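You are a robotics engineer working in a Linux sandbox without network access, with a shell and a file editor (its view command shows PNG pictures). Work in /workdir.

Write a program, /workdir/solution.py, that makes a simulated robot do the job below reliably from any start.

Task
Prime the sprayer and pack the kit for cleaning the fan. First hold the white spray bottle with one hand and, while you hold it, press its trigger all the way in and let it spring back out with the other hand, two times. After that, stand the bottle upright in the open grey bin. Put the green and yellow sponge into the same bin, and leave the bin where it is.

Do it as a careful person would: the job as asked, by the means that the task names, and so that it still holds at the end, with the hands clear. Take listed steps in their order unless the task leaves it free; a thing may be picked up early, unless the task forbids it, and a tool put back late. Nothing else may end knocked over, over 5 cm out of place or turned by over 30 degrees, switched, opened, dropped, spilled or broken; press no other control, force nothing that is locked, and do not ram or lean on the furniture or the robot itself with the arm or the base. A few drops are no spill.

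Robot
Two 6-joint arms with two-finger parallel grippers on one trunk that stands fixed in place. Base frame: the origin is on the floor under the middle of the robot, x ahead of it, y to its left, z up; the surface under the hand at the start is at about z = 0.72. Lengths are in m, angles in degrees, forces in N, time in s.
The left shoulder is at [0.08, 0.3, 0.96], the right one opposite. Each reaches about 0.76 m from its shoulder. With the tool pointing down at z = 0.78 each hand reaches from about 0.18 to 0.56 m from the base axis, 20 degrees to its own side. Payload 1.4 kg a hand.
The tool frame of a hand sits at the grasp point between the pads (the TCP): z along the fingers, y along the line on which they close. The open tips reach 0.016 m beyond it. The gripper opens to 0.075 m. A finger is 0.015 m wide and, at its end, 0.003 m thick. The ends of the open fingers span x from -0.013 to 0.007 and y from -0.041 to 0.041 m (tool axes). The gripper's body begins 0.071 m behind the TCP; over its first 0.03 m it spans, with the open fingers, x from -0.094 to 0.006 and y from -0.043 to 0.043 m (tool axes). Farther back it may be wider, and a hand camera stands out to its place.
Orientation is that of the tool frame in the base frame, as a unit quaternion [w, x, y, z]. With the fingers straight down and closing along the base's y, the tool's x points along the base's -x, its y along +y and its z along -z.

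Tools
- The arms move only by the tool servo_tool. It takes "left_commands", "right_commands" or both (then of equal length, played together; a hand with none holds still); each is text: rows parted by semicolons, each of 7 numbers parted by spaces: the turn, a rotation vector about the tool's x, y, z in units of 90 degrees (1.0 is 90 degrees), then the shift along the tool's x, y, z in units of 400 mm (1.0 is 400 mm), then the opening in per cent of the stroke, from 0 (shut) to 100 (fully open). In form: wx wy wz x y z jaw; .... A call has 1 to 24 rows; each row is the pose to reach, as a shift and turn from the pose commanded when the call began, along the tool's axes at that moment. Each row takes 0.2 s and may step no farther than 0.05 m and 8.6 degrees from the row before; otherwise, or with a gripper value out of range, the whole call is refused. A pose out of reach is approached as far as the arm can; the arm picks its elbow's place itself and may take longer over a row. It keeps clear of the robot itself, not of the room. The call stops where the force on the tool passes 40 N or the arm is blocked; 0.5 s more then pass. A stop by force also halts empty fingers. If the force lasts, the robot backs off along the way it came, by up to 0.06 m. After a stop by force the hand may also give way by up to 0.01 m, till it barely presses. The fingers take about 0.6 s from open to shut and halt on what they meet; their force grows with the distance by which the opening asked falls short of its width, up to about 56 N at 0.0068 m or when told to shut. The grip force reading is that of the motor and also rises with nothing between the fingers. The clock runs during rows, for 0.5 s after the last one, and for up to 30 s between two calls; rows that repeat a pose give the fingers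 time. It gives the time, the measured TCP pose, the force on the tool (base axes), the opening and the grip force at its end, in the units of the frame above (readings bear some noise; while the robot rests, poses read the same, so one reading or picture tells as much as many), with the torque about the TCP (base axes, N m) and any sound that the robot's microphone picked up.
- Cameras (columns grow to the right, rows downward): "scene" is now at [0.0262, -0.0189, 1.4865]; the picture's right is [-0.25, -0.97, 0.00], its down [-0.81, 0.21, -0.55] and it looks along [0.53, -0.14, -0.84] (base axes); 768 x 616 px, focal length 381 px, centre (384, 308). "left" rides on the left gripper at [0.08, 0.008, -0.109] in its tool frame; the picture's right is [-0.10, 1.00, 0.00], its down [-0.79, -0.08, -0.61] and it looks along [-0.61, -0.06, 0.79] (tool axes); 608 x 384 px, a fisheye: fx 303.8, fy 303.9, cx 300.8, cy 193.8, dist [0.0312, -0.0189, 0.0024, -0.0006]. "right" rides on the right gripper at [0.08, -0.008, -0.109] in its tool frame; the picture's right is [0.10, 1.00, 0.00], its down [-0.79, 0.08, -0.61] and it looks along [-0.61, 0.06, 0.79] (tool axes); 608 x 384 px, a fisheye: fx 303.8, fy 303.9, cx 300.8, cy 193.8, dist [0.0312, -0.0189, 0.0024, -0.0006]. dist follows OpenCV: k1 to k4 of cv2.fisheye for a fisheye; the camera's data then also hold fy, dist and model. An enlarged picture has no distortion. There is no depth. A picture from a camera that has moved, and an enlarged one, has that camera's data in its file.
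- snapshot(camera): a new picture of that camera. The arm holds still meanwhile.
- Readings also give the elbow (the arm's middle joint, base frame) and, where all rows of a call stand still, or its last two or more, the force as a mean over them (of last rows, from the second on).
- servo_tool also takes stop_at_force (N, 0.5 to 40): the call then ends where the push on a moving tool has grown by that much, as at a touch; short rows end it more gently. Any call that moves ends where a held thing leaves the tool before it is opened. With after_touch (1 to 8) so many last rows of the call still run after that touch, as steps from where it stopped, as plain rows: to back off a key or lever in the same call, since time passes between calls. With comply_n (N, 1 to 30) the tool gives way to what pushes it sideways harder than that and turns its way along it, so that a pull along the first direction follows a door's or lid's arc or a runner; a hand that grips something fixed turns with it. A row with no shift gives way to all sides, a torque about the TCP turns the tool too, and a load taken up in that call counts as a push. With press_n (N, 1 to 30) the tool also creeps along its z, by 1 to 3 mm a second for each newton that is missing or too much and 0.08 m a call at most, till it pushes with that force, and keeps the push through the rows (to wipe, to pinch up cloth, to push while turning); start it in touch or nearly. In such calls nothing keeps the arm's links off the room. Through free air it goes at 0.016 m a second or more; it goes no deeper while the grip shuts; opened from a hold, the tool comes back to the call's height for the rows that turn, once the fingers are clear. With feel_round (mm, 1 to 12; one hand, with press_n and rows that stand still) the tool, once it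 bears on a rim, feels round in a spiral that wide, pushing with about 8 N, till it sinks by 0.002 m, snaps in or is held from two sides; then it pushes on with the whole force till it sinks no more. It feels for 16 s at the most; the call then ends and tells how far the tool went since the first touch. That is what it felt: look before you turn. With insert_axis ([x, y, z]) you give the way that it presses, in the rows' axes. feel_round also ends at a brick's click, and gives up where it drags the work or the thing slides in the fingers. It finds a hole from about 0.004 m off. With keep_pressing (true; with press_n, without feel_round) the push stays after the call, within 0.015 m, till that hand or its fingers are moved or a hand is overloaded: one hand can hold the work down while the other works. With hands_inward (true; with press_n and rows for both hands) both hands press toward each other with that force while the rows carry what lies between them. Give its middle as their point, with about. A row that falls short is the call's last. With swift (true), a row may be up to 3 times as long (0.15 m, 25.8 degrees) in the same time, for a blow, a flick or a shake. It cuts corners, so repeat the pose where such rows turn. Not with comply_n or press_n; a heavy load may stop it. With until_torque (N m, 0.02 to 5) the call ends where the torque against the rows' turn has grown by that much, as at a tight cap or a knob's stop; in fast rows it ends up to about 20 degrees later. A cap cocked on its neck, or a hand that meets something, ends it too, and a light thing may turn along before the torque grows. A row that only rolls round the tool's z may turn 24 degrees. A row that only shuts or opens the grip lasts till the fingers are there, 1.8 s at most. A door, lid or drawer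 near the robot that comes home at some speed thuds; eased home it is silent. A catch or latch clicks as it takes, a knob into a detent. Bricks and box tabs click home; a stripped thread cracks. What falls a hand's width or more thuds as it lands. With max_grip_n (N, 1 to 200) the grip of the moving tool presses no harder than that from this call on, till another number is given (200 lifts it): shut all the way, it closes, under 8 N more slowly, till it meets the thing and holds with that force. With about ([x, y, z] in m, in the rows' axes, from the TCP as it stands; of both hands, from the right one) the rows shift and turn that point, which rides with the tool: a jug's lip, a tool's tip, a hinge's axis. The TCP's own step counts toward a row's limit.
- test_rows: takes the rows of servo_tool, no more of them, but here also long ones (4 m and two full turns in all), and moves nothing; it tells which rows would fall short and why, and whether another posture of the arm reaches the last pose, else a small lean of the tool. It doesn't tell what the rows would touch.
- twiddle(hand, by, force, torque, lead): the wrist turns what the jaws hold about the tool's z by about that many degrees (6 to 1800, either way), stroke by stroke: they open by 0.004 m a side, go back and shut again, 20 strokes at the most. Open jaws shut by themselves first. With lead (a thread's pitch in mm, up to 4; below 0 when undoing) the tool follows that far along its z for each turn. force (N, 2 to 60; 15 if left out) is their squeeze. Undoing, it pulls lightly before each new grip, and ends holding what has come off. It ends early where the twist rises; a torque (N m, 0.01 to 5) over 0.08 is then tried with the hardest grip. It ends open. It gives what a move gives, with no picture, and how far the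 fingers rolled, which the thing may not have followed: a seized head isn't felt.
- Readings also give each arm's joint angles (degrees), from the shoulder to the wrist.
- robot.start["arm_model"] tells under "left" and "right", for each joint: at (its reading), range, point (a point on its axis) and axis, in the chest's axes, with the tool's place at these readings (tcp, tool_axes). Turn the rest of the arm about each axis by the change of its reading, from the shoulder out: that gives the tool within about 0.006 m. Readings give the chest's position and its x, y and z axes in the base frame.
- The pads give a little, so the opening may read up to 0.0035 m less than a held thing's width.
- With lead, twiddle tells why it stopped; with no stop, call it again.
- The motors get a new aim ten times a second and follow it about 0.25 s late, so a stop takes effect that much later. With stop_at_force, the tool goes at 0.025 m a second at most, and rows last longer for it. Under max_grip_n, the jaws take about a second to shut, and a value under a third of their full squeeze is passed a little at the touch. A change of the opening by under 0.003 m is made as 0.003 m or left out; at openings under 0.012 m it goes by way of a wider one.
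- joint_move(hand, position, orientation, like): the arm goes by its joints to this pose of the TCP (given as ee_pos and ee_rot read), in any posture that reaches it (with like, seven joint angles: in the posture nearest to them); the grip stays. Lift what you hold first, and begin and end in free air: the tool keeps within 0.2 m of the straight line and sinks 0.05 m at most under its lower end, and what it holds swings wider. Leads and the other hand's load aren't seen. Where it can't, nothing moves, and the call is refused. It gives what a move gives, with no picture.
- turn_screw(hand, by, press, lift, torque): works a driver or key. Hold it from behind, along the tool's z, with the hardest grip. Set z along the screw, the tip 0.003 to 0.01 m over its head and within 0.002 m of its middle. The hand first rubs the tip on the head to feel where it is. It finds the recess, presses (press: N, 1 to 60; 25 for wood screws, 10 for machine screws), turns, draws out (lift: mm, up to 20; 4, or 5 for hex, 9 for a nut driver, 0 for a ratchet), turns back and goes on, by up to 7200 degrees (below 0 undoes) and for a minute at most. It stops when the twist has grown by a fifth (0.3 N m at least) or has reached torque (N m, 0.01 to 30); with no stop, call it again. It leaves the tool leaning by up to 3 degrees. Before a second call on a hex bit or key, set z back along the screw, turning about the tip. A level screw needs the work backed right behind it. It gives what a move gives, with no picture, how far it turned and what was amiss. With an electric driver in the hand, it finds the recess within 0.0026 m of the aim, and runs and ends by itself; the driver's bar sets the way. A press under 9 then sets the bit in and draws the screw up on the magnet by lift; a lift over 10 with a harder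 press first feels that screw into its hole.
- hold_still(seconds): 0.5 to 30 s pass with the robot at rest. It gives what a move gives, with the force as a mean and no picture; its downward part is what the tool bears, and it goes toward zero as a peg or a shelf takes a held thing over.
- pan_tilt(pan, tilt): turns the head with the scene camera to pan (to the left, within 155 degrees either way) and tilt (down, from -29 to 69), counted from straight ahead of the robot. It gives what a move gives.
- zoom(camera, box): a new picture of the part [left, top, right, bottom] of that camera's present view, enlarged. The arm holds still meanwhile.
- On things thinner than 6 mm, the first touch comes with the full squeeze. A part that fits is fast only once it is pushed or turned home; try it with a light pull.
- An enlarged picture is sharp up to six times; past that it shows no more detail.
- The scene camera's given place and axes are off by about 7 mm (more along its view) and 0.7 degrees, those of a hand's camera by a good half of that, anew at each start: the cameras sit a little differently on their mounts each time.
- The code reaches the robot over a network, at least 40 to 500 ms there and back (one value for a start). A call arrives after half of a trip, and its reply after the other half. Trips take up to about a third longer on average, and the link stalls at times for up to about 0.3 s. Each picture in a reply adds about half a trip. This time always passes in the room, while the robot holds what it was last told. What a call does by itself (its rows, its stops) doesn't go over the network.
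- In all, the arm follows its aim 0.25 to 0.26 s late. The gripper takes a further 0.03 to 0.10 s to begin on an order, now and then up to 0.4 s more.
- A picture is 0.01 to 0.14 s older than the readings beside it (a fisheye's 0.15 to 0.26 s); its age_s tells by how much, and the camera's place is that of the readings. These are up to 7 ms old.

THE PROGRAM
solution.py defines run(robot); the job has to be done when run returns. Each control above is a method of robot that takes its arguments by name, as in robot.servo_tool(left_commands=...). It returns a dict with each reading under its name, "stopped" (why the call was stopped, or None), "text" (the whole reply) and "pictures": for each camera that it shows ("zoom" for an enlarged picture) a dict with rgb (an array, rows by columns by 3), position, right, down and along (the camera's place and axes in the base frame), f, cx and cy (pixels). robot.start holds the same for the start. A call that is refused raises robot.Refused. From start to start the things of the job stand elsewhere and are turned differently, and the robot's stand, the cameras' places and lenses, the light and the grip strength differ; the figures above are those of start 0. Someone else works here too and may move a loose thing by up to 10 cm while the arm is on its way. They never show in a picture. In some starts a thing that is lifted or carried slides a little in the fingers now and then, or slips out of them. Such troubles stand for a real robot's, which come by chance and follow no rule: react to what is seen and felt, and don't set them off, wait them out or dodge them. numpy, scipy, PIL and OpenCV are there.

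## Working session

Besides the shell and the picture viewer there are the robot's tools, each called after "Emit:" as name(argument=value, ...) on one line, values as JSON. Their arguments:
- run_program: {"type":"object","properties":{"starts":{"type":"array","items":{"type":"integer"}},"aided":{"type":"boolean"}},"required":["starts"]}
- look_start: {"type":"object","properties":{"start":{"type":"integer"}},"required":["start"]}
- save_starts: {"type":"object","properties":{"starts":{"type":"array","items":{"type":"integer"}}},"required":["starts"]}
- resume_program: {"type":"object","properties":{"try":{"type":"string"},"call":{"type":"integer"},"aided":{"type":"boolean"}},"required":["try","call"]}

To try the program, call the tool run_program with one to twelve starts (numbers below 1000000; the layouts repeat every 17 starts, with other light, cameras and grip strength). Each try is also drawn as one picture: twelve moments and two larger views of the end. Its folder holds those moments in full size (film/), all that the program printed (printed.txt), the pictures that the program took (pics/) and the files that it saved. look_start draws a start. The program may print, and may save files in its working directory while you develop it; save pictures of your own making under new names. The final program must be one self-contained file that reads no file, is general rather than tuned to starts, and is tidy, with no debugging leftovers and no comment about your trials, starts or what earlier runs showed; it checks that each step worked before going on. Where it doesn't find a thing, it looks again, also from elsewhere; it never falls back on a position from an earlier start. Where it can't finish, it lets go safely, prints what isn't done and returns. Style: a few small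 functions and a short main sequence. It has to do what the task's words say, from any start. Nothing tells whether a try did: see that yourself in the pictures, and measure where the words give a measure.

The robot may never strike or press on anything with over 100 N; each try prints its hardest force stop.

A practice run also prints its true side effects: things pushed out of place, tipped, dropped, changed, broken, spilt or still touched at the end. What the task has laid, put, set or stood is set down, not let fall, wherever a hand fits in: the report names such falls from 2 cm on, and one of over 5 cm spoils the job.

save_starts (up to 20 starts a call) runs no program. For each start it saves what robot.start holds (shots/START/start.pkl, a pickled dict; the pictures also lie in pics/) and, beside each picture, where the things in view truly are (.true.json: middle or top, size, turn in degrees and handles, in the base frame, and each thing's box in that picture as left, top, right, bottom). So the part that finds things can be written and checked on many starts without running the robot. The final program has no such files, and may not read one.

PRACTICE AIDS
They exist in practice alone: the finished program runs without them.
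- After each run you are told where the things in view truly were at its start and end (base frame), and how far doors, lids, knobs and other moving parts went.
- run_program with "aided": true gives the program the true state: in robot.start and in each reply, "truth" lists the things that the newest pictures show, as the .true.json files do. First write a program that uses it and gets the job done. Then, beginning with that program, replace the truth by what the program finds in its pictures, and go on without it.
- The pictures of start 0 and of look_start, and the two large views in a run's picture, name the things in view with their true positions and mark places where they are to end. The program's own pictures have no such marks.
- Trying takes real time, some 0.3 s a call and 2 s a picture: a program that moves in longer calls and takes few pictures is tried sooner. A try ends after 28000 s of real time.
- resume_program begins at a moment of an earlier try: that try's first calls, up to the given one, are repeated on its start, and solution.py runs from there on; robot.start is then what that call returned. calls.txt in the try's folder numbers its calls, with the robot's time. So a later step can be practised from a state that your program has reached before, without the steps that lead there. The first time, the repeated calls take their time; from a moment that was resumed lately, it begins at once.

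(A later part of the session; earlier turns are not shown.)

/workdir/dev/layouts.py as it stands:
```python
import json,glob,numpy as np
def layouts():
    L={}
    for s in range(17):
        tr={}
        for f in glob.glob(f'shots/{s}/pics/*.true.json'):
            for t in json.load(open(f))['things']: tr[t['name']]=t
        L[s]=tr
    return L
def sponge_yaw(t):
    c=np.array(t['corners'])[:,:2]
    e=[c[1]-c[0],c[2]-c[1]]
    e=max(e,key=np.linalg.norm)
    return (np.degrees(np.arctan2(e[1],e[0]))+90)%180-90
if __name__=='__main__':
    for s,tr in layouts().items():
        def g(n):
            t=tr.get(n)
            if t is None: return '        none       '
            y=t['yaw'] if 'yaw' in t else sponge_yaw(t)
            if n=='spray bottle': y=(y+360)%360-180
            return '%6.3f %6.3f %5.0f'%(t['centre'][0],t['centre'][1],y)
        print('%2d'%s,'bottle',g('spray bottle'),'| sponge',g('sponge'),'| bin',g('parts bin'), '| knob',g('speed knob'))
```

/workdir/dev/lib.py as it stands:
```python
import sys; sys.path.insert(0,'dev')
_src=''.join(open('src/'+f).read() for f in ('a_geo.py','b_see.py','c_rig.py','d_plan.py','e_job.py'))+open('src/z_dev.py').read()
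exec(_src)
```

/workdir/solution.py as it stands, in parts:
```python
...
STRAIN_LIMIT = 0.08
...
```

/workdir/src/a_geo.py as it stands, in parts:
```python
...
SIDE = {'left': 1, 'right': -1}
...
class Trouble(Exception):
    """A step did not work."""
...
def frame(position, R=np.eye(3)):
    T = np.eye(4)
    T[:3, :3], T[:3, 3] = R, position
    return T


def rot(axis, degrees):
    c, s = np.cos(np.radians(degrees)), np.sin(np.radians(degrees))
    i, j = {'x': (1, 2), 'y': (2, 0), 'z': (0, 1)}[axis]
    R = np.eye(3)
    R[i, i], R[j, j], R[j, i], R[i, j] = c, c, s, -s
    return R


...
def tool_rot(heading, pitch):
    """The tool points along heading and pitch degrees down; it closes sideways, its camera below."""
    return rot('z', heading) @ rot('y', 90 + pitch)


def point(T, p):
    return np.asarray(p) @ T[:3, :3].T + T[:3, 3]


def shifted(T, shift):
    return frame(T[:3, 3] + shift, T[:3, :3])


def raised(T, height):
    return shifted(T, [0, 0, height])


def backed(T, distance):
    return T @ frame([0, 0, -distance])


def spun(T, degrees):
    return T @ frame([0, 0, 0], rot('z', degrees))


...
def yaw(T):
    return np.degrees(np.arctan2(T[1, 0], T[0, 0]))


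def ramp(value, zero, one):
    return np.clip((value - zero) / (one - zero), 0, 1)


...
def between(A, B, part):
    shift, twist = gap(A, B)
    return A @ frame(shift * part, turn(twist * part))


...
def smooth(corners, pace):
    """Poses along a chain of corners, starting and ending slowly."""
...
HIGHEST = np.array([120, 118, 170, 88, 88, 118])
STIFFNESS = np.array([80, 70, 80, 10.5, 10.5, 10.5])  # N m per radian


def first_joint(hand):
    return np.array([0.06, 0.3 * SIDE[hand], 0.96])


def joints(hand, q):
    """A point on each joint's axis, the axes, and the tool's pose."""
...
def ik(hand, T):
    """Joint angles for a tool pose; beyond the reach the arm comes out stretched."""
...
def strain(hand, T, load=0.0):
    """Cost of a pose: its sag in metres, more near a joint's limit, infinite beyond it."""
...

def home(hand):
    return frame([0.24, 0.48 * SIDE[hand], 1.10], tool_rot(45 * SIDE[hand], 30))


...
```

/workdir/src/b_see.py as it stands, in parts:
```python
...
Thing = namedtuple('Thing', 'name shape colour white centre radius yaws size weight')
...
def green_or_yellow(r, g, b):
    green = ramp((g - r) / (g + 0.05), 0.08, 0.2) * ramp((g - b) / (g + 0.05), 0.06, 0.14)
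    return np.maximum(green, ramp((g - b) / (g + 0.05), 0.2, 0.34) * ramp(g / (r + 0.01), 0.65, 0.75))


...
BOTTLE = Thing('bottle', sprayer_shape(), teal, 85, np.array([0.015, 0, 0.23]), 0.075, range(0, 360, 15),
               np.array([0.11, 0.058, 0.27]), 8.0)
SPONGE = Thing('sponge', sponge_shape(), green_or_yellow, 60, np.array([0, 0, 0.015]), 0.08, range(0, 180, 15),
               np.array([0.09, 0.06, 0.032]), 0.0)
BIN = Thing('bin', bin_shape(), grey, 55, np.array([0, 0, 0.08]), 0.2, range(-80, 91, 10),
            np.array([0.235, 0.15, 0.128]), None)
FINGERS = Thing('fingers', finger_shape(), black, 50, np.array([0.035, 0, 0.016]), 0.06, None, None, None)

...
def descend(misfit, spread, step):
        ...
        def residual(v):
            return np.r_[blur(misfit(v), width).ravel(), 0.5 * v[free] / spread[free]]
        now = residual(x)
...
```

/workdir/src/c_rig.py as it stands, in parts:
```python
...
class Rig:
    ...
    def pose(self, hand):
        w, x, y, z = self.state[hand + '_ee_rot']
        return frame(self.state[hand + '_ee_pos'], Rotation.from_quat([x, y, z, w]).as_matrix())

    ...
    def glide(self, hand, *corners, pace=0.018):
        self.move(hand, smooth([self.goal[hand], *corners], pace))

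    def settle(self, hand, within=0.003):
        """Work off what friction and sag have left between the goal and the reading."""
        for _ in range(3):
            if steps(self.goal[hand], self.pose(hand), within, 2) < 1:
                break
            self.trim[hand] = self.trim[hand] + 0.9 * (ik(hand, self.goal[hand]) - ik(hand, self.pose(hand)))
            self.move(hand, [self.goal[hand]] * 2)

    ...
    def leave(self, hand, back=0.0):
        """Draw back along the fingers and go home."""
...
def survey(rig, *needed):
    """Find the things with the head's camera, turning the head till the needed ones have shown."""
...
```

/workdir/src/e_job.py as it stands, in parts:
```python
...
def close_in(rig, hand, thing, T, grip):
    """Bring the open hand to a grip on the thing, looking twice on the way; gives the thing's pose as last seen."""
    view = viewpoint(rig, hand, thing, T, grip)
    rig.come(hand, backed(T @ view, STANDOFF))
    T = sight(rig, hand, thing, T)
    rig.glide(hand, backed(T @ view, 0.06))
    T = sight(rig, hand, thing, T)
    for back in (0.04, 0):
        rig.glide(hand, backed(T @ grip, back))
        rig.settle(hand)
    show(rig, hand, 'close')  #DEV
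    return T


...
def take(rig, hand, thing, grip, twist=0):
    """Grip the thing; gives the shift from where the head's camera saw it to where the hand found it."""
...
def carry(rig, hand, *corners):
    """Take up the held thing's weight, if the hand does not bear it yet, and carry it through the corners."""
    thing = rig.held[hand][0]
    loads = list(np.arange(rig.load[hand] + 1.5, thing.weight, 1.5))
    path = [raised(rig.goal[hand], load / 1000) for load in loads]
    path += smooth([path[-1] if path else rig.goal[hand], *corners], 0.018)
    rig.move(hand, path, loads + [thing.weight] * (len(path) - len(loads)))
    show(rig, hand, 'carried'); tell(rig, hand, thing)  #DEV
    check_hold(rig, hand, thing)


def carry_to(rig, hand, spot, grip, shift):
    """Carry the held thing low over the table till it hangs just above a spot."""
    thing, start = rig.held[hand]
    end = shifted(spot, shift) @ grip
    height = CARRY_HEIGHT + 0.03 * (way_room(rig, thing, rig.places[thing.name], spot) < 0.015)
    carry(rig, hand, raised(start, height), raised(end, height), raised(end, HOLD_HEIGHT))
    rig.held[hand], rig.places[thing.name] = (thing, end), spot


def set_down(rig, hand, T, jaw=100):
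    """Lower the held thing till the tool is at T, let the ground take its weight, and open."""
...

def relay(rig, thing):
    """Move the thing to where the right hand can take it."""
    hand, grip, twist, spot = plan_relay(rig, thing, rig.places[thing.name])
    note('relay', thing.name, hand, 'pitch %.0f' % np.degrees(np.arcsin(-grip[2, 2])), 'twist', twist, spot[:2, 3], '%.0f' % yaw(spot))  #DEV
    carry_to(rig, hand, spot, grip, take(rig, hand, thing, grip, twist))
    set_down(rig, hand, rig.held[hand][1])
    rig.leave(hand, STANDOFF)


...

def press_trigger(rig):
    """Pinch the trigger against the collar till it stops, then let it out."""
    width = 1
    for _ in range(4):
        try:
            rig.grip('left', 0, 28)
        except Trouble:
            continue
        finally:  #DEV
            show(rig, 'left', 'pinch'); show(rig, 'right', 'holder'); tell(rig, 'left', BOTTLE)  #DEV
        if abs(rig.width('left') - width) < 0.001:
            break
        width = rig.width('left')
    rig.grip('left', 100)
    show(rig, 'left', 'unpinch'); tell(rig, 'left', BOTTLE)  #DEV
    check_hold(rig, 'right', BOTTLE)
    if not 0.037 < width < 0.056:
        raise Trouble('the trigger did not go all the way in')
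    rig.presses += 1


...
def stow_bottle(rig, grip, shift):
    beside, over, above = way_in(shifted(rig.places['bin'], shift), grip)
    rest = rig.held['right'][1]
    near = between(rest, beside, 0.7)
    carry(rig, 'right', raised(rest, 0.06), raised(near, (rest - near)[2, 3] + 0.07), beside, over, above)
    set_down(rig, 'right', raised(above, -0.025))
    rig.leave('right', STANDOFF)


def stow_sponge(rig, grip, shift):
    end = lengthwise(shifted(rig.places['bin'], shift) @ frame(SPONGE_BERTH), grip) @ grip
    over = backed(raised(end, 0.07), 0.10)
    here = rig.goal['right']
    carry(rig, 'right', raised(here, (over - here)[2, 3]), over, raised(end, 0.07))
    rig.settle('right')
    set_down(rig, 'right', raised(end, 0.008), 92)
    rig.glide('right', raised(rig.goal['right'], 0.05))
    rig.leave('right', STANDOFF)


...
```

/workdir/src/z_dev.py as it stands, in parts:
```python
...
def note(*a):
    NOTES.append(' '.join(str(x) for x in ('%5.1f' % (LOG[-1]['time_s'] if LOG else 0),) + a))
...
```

View /workdir/tmp/a.png

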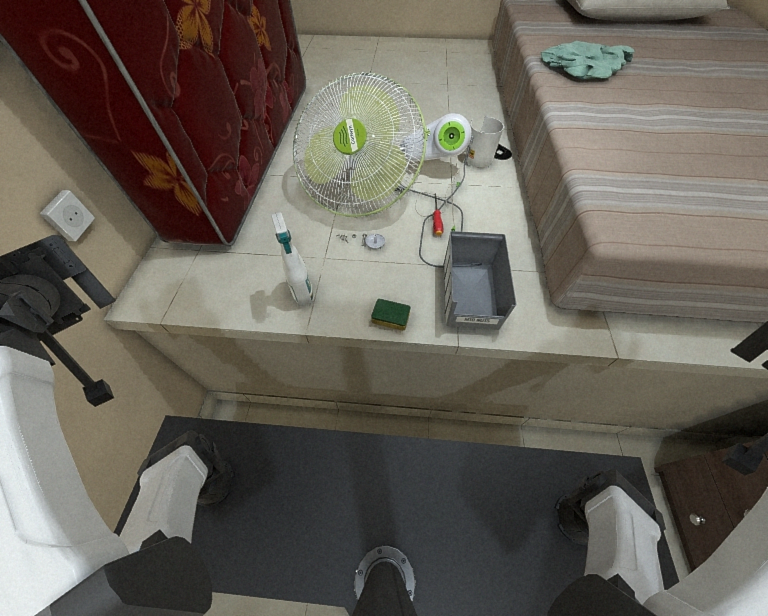

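```bash
cd /workdir && python - <<'E'
p='/workdir/src/b_see.py'
s=open(p).read()
s=s.replace("green = ramp((g - r) / (g + 0.05), 0.08, 0.2) * ramp((g - b) / (g + 0.05), 0.06, 0.14)\n    return np.maximum(green, ramp((g - b) / (g + 0.05), 0.2, 0.34) * ramp(g / (r + 0.01), 0.65, 0.75))",
"green = ramp((g - r) / (g + 0.05), 0.07, 0.17) * ramp((g - b) / (g + 0.05), 0.03, 0.07)\n    yellow = ramp((g - b) / (g + 0.05), 0.2, 0.34) * ramp(g / (r + 0.01), 0.65, 0.75)\n    return np.maximum(green, yellow) * ramp(g, 0.04, 0.09)")
s=s.replace("FINGERS = Thing(","PLATE = Thing('base plate', None, None, None, None, None, None, np.array([0.36, 0.82, 0.86]), None)\nFINGERS = Thing(")
s=s.replace("0.5 * v[free] / spread[free]]","v[free] / spread[free]]")
open(p,'w').write(s)

p='/workdir/src/a_geo.py'
s=open(p).read()
s=s.replace("def home(hand):",'''def in_reach(hand, T, load, most):
    """The pose, drawn toward the shoulder by up to so many centimetres if the arm would have to overstretch."""
    inward = -0.01 * rot('z', ik(hand, T)[0])[:, 0]
    for k in range(most + 1):
        if strain(hand, shifted(T, k * inward), load) < STRAIN_LIMIT:
            break
    return shifted(T, k * inward)


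def home(hand):''')
s=s.replace("per radian\n","per radian\nSTRAIN_LIMIT = 0.085\n")
open(p,'w').write(s)

p='/workdir/src/c_rig.py'
s=open(p).read()
s=s.replace("""            self.trim[hand] = self.trim[hand] + 0.9 * (ik(hand, self.goal[hand]) - ik(hand, self.pose(hand)))
""","""            lag = ik(hand, self.goal[hand]) - ik(hand, self.pose(hand))
            self.trim[hand] = np.clip(self.trim[hand] + 0.9 * lag, -2, 2)
""")
open(p,'w').write(s)
E
cat > src/d_plan.py <<'E'


# ------------------------------------------------------------------ planning

HAND_BALLS = np.array([  # x, y, z and radius in the tool's frame
    *((x, side * y, z, r) for side in (1, -1) for x, y, z, r in
      [(0, 0.039, 0.008, 0.008), (-0.015, 0.044, -0.025, 0.018), (-0.02, 0.042, -0.05, 0.022), (-0.06, 0.042, -0.05, 0.022)]),
    (-0.044, 0, -0.085, 0.055), (-0.044, 0, -0.13, 0.045), (0.04, 0, -0.115, 0.012), (0.085, 0, -0.12, 0.02)])
STANDOFF, HOLD_HEIGHT, CARRY_HEIGHT = 0.10, 0.025, 0.04
BOTTLE_BERTH, SPONGE_BERTH = np.array([0.04, -0.012, 0]), np.array([-0.06, 0.005, 0])


def distance(thing, T, points):
    """From points to the box round a thing."""
    beyond = np.abs(point(np.linalg.inv(T), points) - [0, 0, thing.size[2] / 2]) - thing.size / 2
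    return np.linalg.norm(np.maximum(beyond, 0), axis=-1)


def others(rig, thing):
    seen = [(t, rig.places[t.name]) for t in (BIN, BOTTLE, SPONGE) if t is not thing and t.name in rig.places]
    return seen + [(PLATE, np.eye(4))]


def hand_room(hand, T, obstacles):
    """The least distance of the hand and forearm from the obstacles."""
    elbow, wrist, knuckle = joints(hand, ik(hand, T))[0][2:5]
    centres = np.vstack([point(T, HAND_BALLS[:, :3]), knuckle, np.linspace(wrist, elbow, 4)])
    radii = np.r_[HAND_BALLS[:, 3], [0.045] * 5]
    return min((distance(thing, place, centres) - radii).min() for thing, place in obstacles)


def foot_room(thing, T, obstacles):
    """The least distance of the thing's foot from the obstacles."""
    rim = np.array(list(product((-0.5, -0.25, 0, 0.25, 0.5), (-0.5, 0, 0.5), (0.02,)))) * thing.size
    return min(distance(other, place, point(T, rim)).min() for other, place in obstacles)


def way_room(rig, thing, T, spot):
    return min(foot_room(thing, between(T, spot, part), others(rig, thing)) for part in np.linspace(0.2, 1, 7))


def grips(thing, final):
    """Tool poses in the thing's frame, across the bottle's head or the sponge's width, from either end."""
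    if thing is BOTTLE:
        height, pitches = 0.253, (30, 35, 40, 45)
    else:
        height, pitches = 0.023, (53, 58) if final else (55, 65, 75, 85)
    return [frame([0, 0, height], tool_rot(end, pitch)) for end in (0, 180) for pitch in pitches]


def effort(rig, hand, thing, T):
    """Cost of taking up or setting down the thing with the tool at T."""
    cost = max(strain(hand, raised(T, CARRY_HEIGHT), thing.weight), strain(hand, T), strain(hand, backed(T, STANDOFF)))
    if cost == np.inf:
        return cost
    room = min(hand_room(hand, backed(T, back), others(rig, thing)) for back in np.linspace(0, STANDOFF, 4))
    return cost + 0.03 * ramp(room, 0.04, 0.012) if room > 0.012 else np.inf


def viewpoint(rig, hand, thing, T, grip):
    """The grip itself, or one swung aside where the bottle's white tail would hide its collar from the camera."""
    if thing is not BOTTLE or grip[0, 2] < 0.3:
        return grip
    views = [(effort(rig, hand, thing, T @ view) - abs(aside) / 800 + abs(ik(hand, T @ view)[4]) / 5000, view)
             for aside in (50, -50, 38, -38, 26, -26) for view in [frame(grip[:3, 3], tool_rot(aside, 30))]]
    return min(views, key=lambda option: option[0])[1]


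def pinch_grip(T):
    """Where the left hand, coming from its own side, has the trigger and the collar between its fingers."""
    side = np.sign(point(np.linalg.inv(T), first_joint('left'))[1])
    return frame([0.0155, 0.010 * side, 0.203], tool_rot(-90 * side, 0))


def lengthwise(place, grip):
    """The held thing's pose at a place, with the fingers pointing along the place's x."""
    return spun(place, 0 if grip[0, 2] > 0 else 180)


def way_in(place, grip):
    """Tool poses for the held bottle: high beside the bin, over its middle, and just above its far end."""
    stations = [((-0.04, 0.135, 0.16), 8), ((-0.04, -0.008, 0.16), 5), (BOTTLE_BERTH + [0, 0, HOLD_HEIGHT], 0)]
    return [in_reach('right', lengthwise(place @ frame(p), grip) @ grip, BOTTLE.weight, most) for p, most in stations]


def way_over(rig, hand, thing, start, end, spot):
    """Corners for carrying the thing low over the table, a little higher where something lies in the way."""
    height = CARRY_HEIGHT + 0.03 * (way_room(rig, thing, rig.places[thing.name], spot) < 0.015)
    high = [in_reach(hand, raised(between(start, end, part), height), thing.weight, 3) for part in (0, 0.5, 1)]
    return [raised(start, HOLD_HEIGHT), *high, raised(end, HOLD_HEIGHT)]


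def passable(rig, hand, thing, start, grip, spot):
    corners = way_over(rig, hand, thing, start, spot @ grip, spot)
    return all(strain(hand, T, thing.weight) < 0.11 for T in smooth(corners, 0.04))


def final_grip(rig, thing, T):
    """The right hand's best grip for the rest of the job, with the cost of taking it."""
    options = []
    for grip in grips(thing, final=True):
        cost = later = effort(rig, 'right', thing, T @ grip)
        if thing is BOTTLE and cost < np.inf:
            later = max(strain('right', pose, thing.weight) for pose in way_in(rig.places['bin'], grip))
        options.append((max(cost, later) + 0.1 * cost, cost if later < np.inf else later, grip))
    return min(options, key=lambda option: option[0])[1:]


def free_spots(rig, thing):
    """Poses on the table beside the bin where the thing has room, each with a cost for tightness and distance."""
    T = rig.places[thing.name]
    for x, y in product(np.arange(-0.11, 0.08, 0.03), np.arange(0.15, 0.46, 0.025)):
        p = point(rig.bench, [x, y, 0])
        for heading in range(-15, 91, 15):
            spot = frame(p, rot('z', heading))
            room = foot_room(thing, spot, others(rig, thing))
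            if room > 0.02 and np.linalg.norm((p - first_joint('right'))[:2]) < 0.66:
                tight = 0.03 * ramp(room, 0.05, 0.02) + 0.01 * ramp(way_room(rig, thing, T, spot), 0.02, 0)
                yield tight + 0.01 * (x < -0.1) + 0.02 * np.linalg.norm(p - T[:3, 3]), spot


def ranked(options):
    return [option[1:] for option in sorted(options, key=lambda option: option[0]) if option[0] < np.inf]


def priming_spot(rig, grip):
    """Where the right hand holds the bottle with ease and the left hand can get at its trigger."""
    options = []
    for cost, spot in free_spots(rig, BOTTLE):
        spot = lengthwise(spot, grip)
        pinch = raised(spot, HOLD_HEIGHT) @ pinch_grip(spot)
        cost += effort(rig, 'right', BOTTLE, spot @ grip) + strain('left', pinch) + strain('left', backed(pinch, STANDOFF))
        options.append((cost + 0.03 * (ik('left', backed(pinch, STANDOFF))[4] / 90) ** 2, spot))
    for spot, in ranked(options):
        if passable(rig, 'right', BOTTLE, rig.places['bottle'] @ grip, grip, spot):
            return spot
    raise Trouble('there is no room to prime the bottle')


def plan_relay(rig, thing):
    """Hand, grip, twist and spot for bringing the thing into the right hand's easy reach, or None.

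    With a twist the jaws close askew on the bottle's head and so turn it into line with the hand.
    """
    T, plans = rig.places[thing.name], []
    spots = [(cost + final_grip(rig, thing, spot)[0], spot) for cost, spot in free_spots(rig, thing)]
    spots = [(cost, spun(spot, flip)) for cost, spot in spots for flip in (0, 180) if cost < np.inf]
    twists = (0, 12, -12, 24, -24, 34, -34) if thing is BOTTLE else (0,)
    for hand, grip in product(SIDE, grips(thing, final=False)):
        first, twist = min((effort(rig, hand, thing, spun(T, a) @ grip) + abs(a) / 1000, a) for a in twists)
        for later, spot in spots if first < np.inf else []:
            second = effort(rig, hand, thing, spot @ grip)
            plans.append((first ** 3 + second ** 3 + later ** 3, hand, grip, twist, spot))
    for hand, grip, twist, spot in ranked(plans):
        if passable(rig, hand, thing, spun(T, twist) @ grip, grip, spot):
            return hand, grip, twist, spot
E
python - <<'E'
p='/workdir/src/e_job.py'
s=open(p).read()
s=s.replace('''    for back in (0.04, 0):
        rig.glide(hand, backed(T @ grip, back))
        rig.settle(hand)
''','''    rig.glide(hand, backed(T @ grip, 0.04))
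    rig.settle(hand)
    rig.glide(hand, T @ grip)
    if thing is BOTTLE:
        rig.settle(hand)
''')
s=s.replace('''    thing = rig.held[hand][0]
    loads = list(''','''    thing, rig.trim[hand] = rig.held[hand][0], np.zeros(6)
    loads = list(''')
s=s.replace('''    height = CARRY_HEIGHT + 0.03 * (way_room(rig, thing, rig.places[thing.name], spot) < 0.015)
    carry(rig, hand, raised(start, height), raised(end, height), raised(end, HOLD_HEIGHT))
''','''    carry(rig, hand, *way_over(rig, hand, thing, start, end, spot))
''')
a=s.index('def relay'); b=s.index('def press_trigger')
s=s[:a]+'''def relay(rig, thing, hand, grip, twist, spot):
    """Move the thing to where the right hand can take it."""
    note('relay', thing.name, hand, 'pitch %.0f' % np.degrees(np.arcsin(-grip[2, 2])), 'twist', twist, spot[:2, 3], '%.0f' % yaw(spot))  #DEV
    carry_to(rig, hand, spot, grip, take(rig, hand, thing, grip, twist))
    set_down(rig, hand, rig.held[hand][1])
    rig.leave(hand, STANDOFF)


def take_for_good(rig, thing):
    """Take the thing with the right hand, after bringing it into that hand's easy reach if need be."""
    for limit in (0.07 if thing is BOTTLE else 0.015, 0.1, 0.1):
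        survey(rig, thing)
        cost, grip = final_grip(rig, thing, rig.places[thing.name])
        note('final grip', thing.name, '%.3f' % cost, 'pitch %.0f' % np.degrees(np.arcsin(-grip[2, 2])))  #DEV
        plan = plan_relay(rig, thing) if cost > limit else None
        if plan:
            relay(rig, thing, *plan)
        elif cost < np.inf:
            return grip, take(rig, 'right', thing, grip)
        else:
            break
    raise Trouble(f'no hand can take the {thing.name} where it is')


'''+s[b:]
s=s.replace('''    carry(rig, 'right', raised(rest, 0.06), raised(near, (rest - near)[2, 3] + 0.07), beside, over, above)
    set_down(rig, 'right', raised(above, -0.025))''','''    low = [in_reach('right', raised(T, (rest - T)[2, 3] + 0.065), BOTTLE.weight, 3) for T in (rest, near)]
    carry(rig, 'right', *low, beside, over, above)
    set_down(rig, 'right', raised(above, -HOLD_HEIGHT))''')
s=s.replace("over = backed(raised(end, 0.07), 0.10)","over = shifted(end, [-0.045, 0, 0.16])")
open(p,'w').write(s)
E
cat > dev/t13.py <<'E'
exec(open('dev/lib.py').read())
import layouts
class R: pass
pitch=lambda g: np.degrees(np.arcsin(-g[2,2]))
for s,tr in list(layouts.layouts().items())[int(sys.argv[1])::2]:
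    rig=R(); t=tr['spray bottle']; Rz=rot('z',t['yaw']+180)
    B=frame(np.r_[t['centre'][:2],.72]-Rz@[.0055,0,0],Rz)
    S=frame(np.r_[tr['sponge']['centre'][:2],.72],rot('z',layouts.sponge_yaw(tr['sponge'])))
    N=frame(np.r_[tr['parts bin']['centre'][:2],.72])
    rig.places=dict(bottle=B,sponge=S,bin=N); rig.bench=N
    t0=time.time()
    c,g2=final_grip(rig,BOTTLE,B); spot=B
    out='%2d %.3f'%(s,c)
    try:
        if c>0.07:
            hand,grip,twist,spot=plan_relay(rig,BOTTLE)
            c,g2=final_grip(rig,BOTTLE,spot)
            out+=' %s p%.0f tw%3d %.3f|%s %4.0f %.3f p%.0f'%(hand[0],pitch(grip),twist,effort(rig,hand,BOTTLE,spun(B,twist)@grip),(spot-N)[:2,3],yaw(spot),c,pitch(g2))
        rig.places['bottle']=spot
        P=priming_spot(rig,g2); T=raised(P,.025); L=T@pinch_grip(T)
        out+=' |prime %s %.0f %.3f %s'%(P[:2,3],yaw(P),strain('right',T@g2,8),ik('left',backed(L,.1))[[0,2,4]].round())
        beside,over,above=way_in(N,g2); rest=P@g2; near=between(rest,beside,.7)
        low=[in_reach('right', raised(T, (rest - T)[2, 3] + 0.065), BOTTLE.weight, 3) for T in (rest, near)]
        path=smooth([T@g2,*low,beside,over,above],0.018)
        rim=np.array(list(product((-.05,0,.05),(-.029,.029),(0,))))
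        out+=' stow %.3f clear %.3f'%(max(strain('right',p,8) for p in path), min(distance(BIN,N,point(p@np.linalg.inv(g2),rim)).min() for p in path if (p-N)[1,3]>0.04))
    except Trouble as e: out+=str(e)
    rig.places['bottle']=N@frame(BOTTLE_BERTH)
    c,g=final_grip(rig,SPONGE,S)
    out+=' |sp %.3f'%c
    if c>0.015:
        pl=plan_relay(rig,SPONGE)
        if pl:
            hand,grip,twist,spot=pl; c,g=final_grip(rig,SPONGE,spot)
            out+=' %s p%.0f %.3f %s %.0f %.3f'%(hand[0],pitch(grip),effort(rig,hand,SPONGE,S@grip),(spot-N)[:2,3],yaw(spot),c)
    print(out,'%.0fs'%(time.time()-t0),flush=True)
E
(python dev/t13.py 0 > tmp/p0.txt & python dev/t13.py 1 > tmp/p1.txt; wait); sort -n tmp/p0.txt tmp/p1.txt
```

```text
 0 inf l p35 tw  0 0.073|[-0.08   0.375]   90 0.053 p45 |prime [ 0.559 -0.04 ] 60 0.063 [-35. 140.   5.] stow 0.076 clear 0.032 |sp inf l p55 0.000 [-0.08   0.225] -15 0.000 13s
 1 inf l p45 tw  0 0.064|[-0.11   0.325]  -90 0.049 p45 |prime [0.469 0.06 ] -105 0.060 [-53. 163.  38.] stow 0.067 clear 0.032 |sp 0.000 5s
 2 inf l p45 tw 34 0.029|[0.04  0.225]  -90 0.055 p45 |prime [0.469 0.035] -90 0.051 [-65. 144.  65.] stow 0.060 clear 0.022 |sp inf r p85 0.005 [-0.08  0.25] -120 0.010 9s
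 3 inf l p30 tw 12 0.071|[-0.11  0.4 ]   90 0.052 p45 |prime [0.529 0.035] 60 0.067 [-26. 155.  -4.] stow 0.071 clear 0.032 |sp 0.003 7s
 4 inf l p45 tw 24 0.036|[-0.08   0.175]  -15 0.037 p45 |prime [ 0.459 -0.04 ] 90 0.043 [-69. 135.  69.] stow 0.058 clear 0.030 |sp 0.000 9s
 5 inf l p45 tw  0 0.059|[-0.11  0.35] -165 0.084 p30 |prime [ 0.609 -0.015] -120 0.080 [-32. 132.   2.] stow 0.087 clear 0.025 |sp inf l p55 0.000 [-0.08   0.225] 165 0.000 3s
 6 0.079 l p45 tw  0 0.039|[-0.08  0.2 ]  180 0.044 p45 |prime [ 0.519 -0.065] -105 0.051 [-59. 131.  44.] stow 0.058 clear 0.026 |sp 0.000 8s
 7 inf l p45 tw  0 0.047|[-0.08  0.15]  180 0.055 p45 |prime [0.469 0.01 ] -90 0.049 [-67. 138.  67.] stow 0.067 clear 0.000 |sp inf l p55 0.000 [-0.02  0.25] 30 0.000 4s
 8 inf l p40 tw  0 0.041|[0.04 0.2 ]   90 0.051 p40 |prime [0.489 0.01 ] 90 0.052 [-61. 143.  61.] stow 0.065 clear 0.030 |sp inf l p75 0.000 [-0.08   0.225] 45 0.000 12s
 9 inf l p45 tw 24 0.033|[-0.08  0.3 ]  180 0.057 p30 |prime [0.519 0.035] -90 0.060 [-57. 138.  57.] stow 0.079 clear 0.023 |sp inf l p85 0.011 [-0.05  0.2 ] 30 0.000 9s
10 inf l p45 tw  0 0.045|[-0.08   0.325] -150 0.076 p40 |prime [0.469 0.135] -150 0.077 [ 14. 154. -74.] stow 0.081 clear 0.032 |sp 0.020 r p55 0.019 [-0.05  0.2 ] -15 0.000 6s
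11 inf l p45 tw  0 0.053|[-0.08  0.35]    0 0.056 p40 |prime [ 0.569 -0.065] 60 0.065 [-38. 134.   8.] stow 0.068 clear 0.029 |sp 0.000 4s
12 0.077 l p40 tw 24 0.042|[-0.08  0.35] -165 0.060 p45 |prime [ 0.569 -0.04 ] -135 0.069 [-27. 136. -18.] stow 0.072 clear 0.032 |sp inf l p65 0.000 [-0.08  0.2 ] 165 0.000 14s
13 inf l p45 tw  0 0.039|[-0.08   0.325]    0 0.045 p45 |prime [ 0.519 -0.09 ] 75 0.049 [-57. 131.  42.] stow 0.058 clear 0.031 |sp 0.027 l p55 0.000 [-0.02  0.2 ] 165 0.000 18s
14 0.071 l p45 tw-12 0.040|[-0.08  0.3 ]  180 0.046 p45 |prime [ 0.519 -0.04 ] -105 0.053 [-56. 136.  41.] stow 0.059 clear 0.031 |sp inf l p55 0.000 [-0.02  0.2 ] -15 0.000 18s
15 0.080 l p45 tw  0 0.052|[-0.08   0.325]  180 0.047 p45 |prime [ 0.339 -0.04 ] -105 0.046 [-88. 150.  73.] stow 0.058 clear 0.031 |sp 0.000 9s
16 0.088 l p45 tw-12 0.046|[-0.08   0.175]  -15 0.037 p45 |prime [ 0.519 -0.09 ] 75 0.049 [-57. 131.  42.] stow 0.058 clear 0.031 |sp 0.028 l p75 0.000 [-0.08  0.3 ] -120 0.000 17s
```

```bash
cd /workdir && ls && wc -l src/*.py && cat build.py && cat src/a_geo.py
```

```text
build.py
dev
pics
runs
shots
solution.py
src
start0
tmp
  203 src/a_geo.py
  214 src/b_see.py
  150 src/c_rig.py
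  156 src/d_plan.py
  211 src/e_job.py
   56 src/z_dev.py
  990 total
import sys, re
parts = ['a_geo.py', 'b_see.py', 'c_rig.py', 'd_plan.py', 'e_job.py']
src = ''.join(open('src/' + f).read() for f in parts)
if len(sys.argv) > 1 and sys.argv[1] == 'final':
    src = ''.join(l for l in src.splitlines(True) if '#DEV' not in l)
else:
    for extra in sys.argv[1:]:
        src += '\n' + open(extra).read()
    src += open('src/z_dev.py').read()
open('solution.py', 'w').write(src)
compile(src, 'solution.py', 'exec')
print(len(src.splitlines()), 'lines')
"""Prime the spray bottle with two hands, stand it in the grey bin and add the sponge."""
from collections import namedtuple
from itertools import product

import cv2
import numpy as np
from scipy.spatial.transform import Rotation

SIDE = {'left': 1, 'right': -1}
TABLE = 0.72


class Trouble(Exception):
    """A step did not work."""


# ------------------------------------------------------------------ geometry

def frame(position, R=np.eye(3)):
    T = np.eye(4)
    T[:3, :3], T[:3, 3] = R, position
    return T


def rot(axis, degrees):
    c, s = np.cos(np.radians(degrees)), np.sin(np.radians(degrees))
    i, j = {'x': (1, 2), 'y': (2, 0), 'z': (0, 1)}[axis]
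    R = np.eye(3)
    R[i, i], R[j, j], R[j, i], R[i, j] = c, c, s, -s
    return R


def turn(vector):
    return Rotation.from_rotvec(vector, degrees=True).as_matrix()


def tool_rot(heading, pitch):
    """The tool points along heading and pitch degrees down; it closes sideways, its camera below."""
    return rot('z', heading) @ rot('y', 90 + pitch)


def point(T, p):
    return np.asarray(p) @ T[:3, :3].T + T[:3, 3]


def shifted(T, shift):
    return frame(T[:3, 3] + shift, T[:3, :3])


def raised(T, height):
    return shifted(T, [0, 0, height])


def backed(T, distance):
    return T @ frame([0, 0, -distance])


def spun(T, degrees):
    return T @ frame([0, 0, 0], rot('z', degrees))


def wrap(degrees):
    return (degrees + 180) % 360 - 180


def yaw(T):
    return np.degrees(np.arctan2(T[1, 0], T[0, 0]))


def ramp(value, zero, one):
    return np.clip((value - zero) / (one - zero), 0, 1)


def gap(A, B):
    """Shift and turn from pose A to pose B, in A's axes."""
    D = np.linalg.inv(A) @ B
    return D[:3, 3], Rotation.from_matrix(D[:3, :3]).as_rotvec(degrees=True)


def steps(A, B, length, angle):
    shift, twist = gap(A, B)
    return max(np.linalg.norm(shift) / length, np.linalg.norm(twist) / angle)


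def between(A, B, part):
    shift, twist = gap(A, B)
    return A @ frame(shift * part, turn(twist * part))


def line(A, B, length=0.03, angle=6.0):
    n = int(steps(A, B, length, angle)) + 1
    return [between(A, B, k / n) for k in range(1, n + 1)]


def smooth(corners, pace):
    """Poses along a chain of corners, starting and ending slowly."""
    marks = np.cumsum([0] + [steps(A, B, pace, 250 * pace) + 1e-6 for A, B in zip(corners, corners[1:])])
    time = np.linspace(0, 1, int(marks[-1]) + 4)[1:]
    parts = np.interp(marks[-1] * (time - 0.1 * np.sin(2 * np.pi * time)), marks, range(len(marks)))
    legs = np.minimum(parts.astype(int), len(corners) - 2)
    return [between(corners[k], corners[k + 1], part - k) for k, part in zip(legs, parts)]


# ------------------------------------------------------------------ the arms

UPPER, FORE, FORE_UP, WRIST, HAND, OFFSET = 0.264, 0.245, 0.06, 0.074, 0.1663, 0.044
LOWEST = np.array([-120, -88, 22, -88, -88, -118])
HIGHEST = np.array([120, 118, 170, 88, 88, 118])
STIFFNESS = np.array([80, 70, 80, 10.5, 10.5, 10.5])  # N m per radian
STRAIN_LIMIT = 0.085


def first_joint(hand):
    return np.array([0.06, 0.3 * SIDE[hand], 0.96])


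def joints(hand, q):
    """A point on each joint's axis, the axes, and the tool's pose."""
    A = rot('z', q[0])
    shoulder = first_joint(hand) + A @ [0.02, 0, 0]
    elbow = shoulder + A @ rot('y', q[1]) @ [0, 0, UPPER]
    wrist = elbow + A @ rot('y', q[1] + q[2] - 90) @ [FORE, 0, FORE_UP]
    B = A @ rot('y', q[1] + q[2] + q[3] - 90)
    knuckle = wrist + B @ [WRIST, 0, 0]
    R = B @ rot('z', q[4]) @ rot('y', 90) @ rot('z', q[5])
    points = np.array([first_joint(hand), shoulder, elbow, wrist, knuckle, knuckle])
    axes = np.array([A[:, 2], A[:, 1], A[:, 1], A[:, 1], B[:, 2], R[:, 2]])
    return points, axes, frame(knuckle + R @ [OFFSET, 0, HAND], R)


def fk(hand, q):
    return joints(hand, q)[2]


def ik(hand, T):
    """Joint angles for a tool pose; beyond the reach the arm comes out stretched."""
    x, y, z = point(T, [-OFFSET, 0, -HAND]) - first_joint(hand)
    swing = np.degrees(np.arctan2(y, x))
    M = rot('z', -swing) @ T[:3, :3]
    bend = np.degrees(np.arcsin(np.clip(M[1, 2], -1, 1)))
    pitch = np.arctan2(-M[2, 2], M[0, 2])
    N = (rot('y', np.degrees(pitch)) @ rot('z', bend) @ rot('y', 90)).T @ M
    out, up = np.hypot(x, y) - 0.02 - WRIST * np.cos(pitch), z + WRIST * np.sin(pitch)
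    fore = np.hypot(FORE, FORE_UP)
    fold = np.arccos(np.clip((out ** 2 + up ** 2 - UPPER ** 2 - fore ** 2) / (2 * UPPER * fore), -1, 1))
    lean = np.degrees(np.arctan2(out, up) - np.arctan2(fore * np.sin(fold), UPPER + fore * np.cos(fold)))
    elbow = np.degrees(fold + np.arctan2(FORE_UP, FORE))
    roll = np.degrees(np.arctan2(N[1, 0], N[0, 0]))
    return np.array([swing, lean, elbow, wrap(np.degrees(pitch) + 90 - lean - elbow), bend, roll])


def slack(q):
    """Degrees left to each joint's nearer limit."""
    return np.minimum(q - LOWEST, HIGHEST - q)


def sag(hand, q, load):
    """By how much the soft joints must be commanded ahead to bear a weight at the tool."""
    points, axes, T = joints(hand, q)
    return np.degrees(load * np.cross(axes, T[:3, 3] - points)[:, 2] / STIFFNESS)


def strain(hand, T, load=0.0):
    """Cost of a pose: its sag in metres, more near a joint's limit, infinite beyond it."""
    q = ik(hand, T)
    led = q + sag(hand, q, load)
    least = min(slack(q).min(), slack(led).min())
    if least < 3:
        return np.inf
    return np.linalg.norm((fk(hand, led) - T)[:3, 3]) + 0.02 * ramp(least, 20, 3)


def in_reach(hand, T, load, most):
    """The pose, drawn toward the shoulder by up to so many centimetres if the arm would have to overstretch."""
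    inward = -0.01 * rot('z', ik(hand, T)[0])[:, 0]
    for k in range(most + 1):
        if strain(hand, shifted(T, k * inward), load) < STRAIN_LIMIT:
            break
    return shifted(T, k * inward)


def home(hand):
    return frame([0.24, 0.48 * SIDE[hand], 1.10], tool_rot(45 * SIDE[hand], 30))


def way_home(hand, T):
    """Up, with the hand levelled and drawn in as far as the joints demand, then round to the arm's own side."""
    path = [T]
    out, across, up = rot('z', ik(hand, T)[0]).T
    while T[2, 3] < 1.095:
        needed = min(8, slack(ik(hand, T)).min()) - 0.01
        options = [frame(T[:3, 3] + 0.02 * up - inward * out, turn(-level * across) @ T[:3, :3])
                   for inward in (0, 0.01, -0.01, 0.025) for level in (0, 2, 4, 6, 9, 12, -4)]
        T = next((option for option in options if slack(ik(hand, option)).min() > needed), None)
        if T is None:
            break
        path += line(path[-1], T)
    first, last = ik(hand, path[-1]), ik(hand, home(hand))
    for part in np.linspace(0, 1, 200):
        pose = fk(hand, first + (last - first) * part)
        if steps(path[-1], pose, 0.032, 6.5) > 1:
            path.append(pose)
    return path + [home(hand)]
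```

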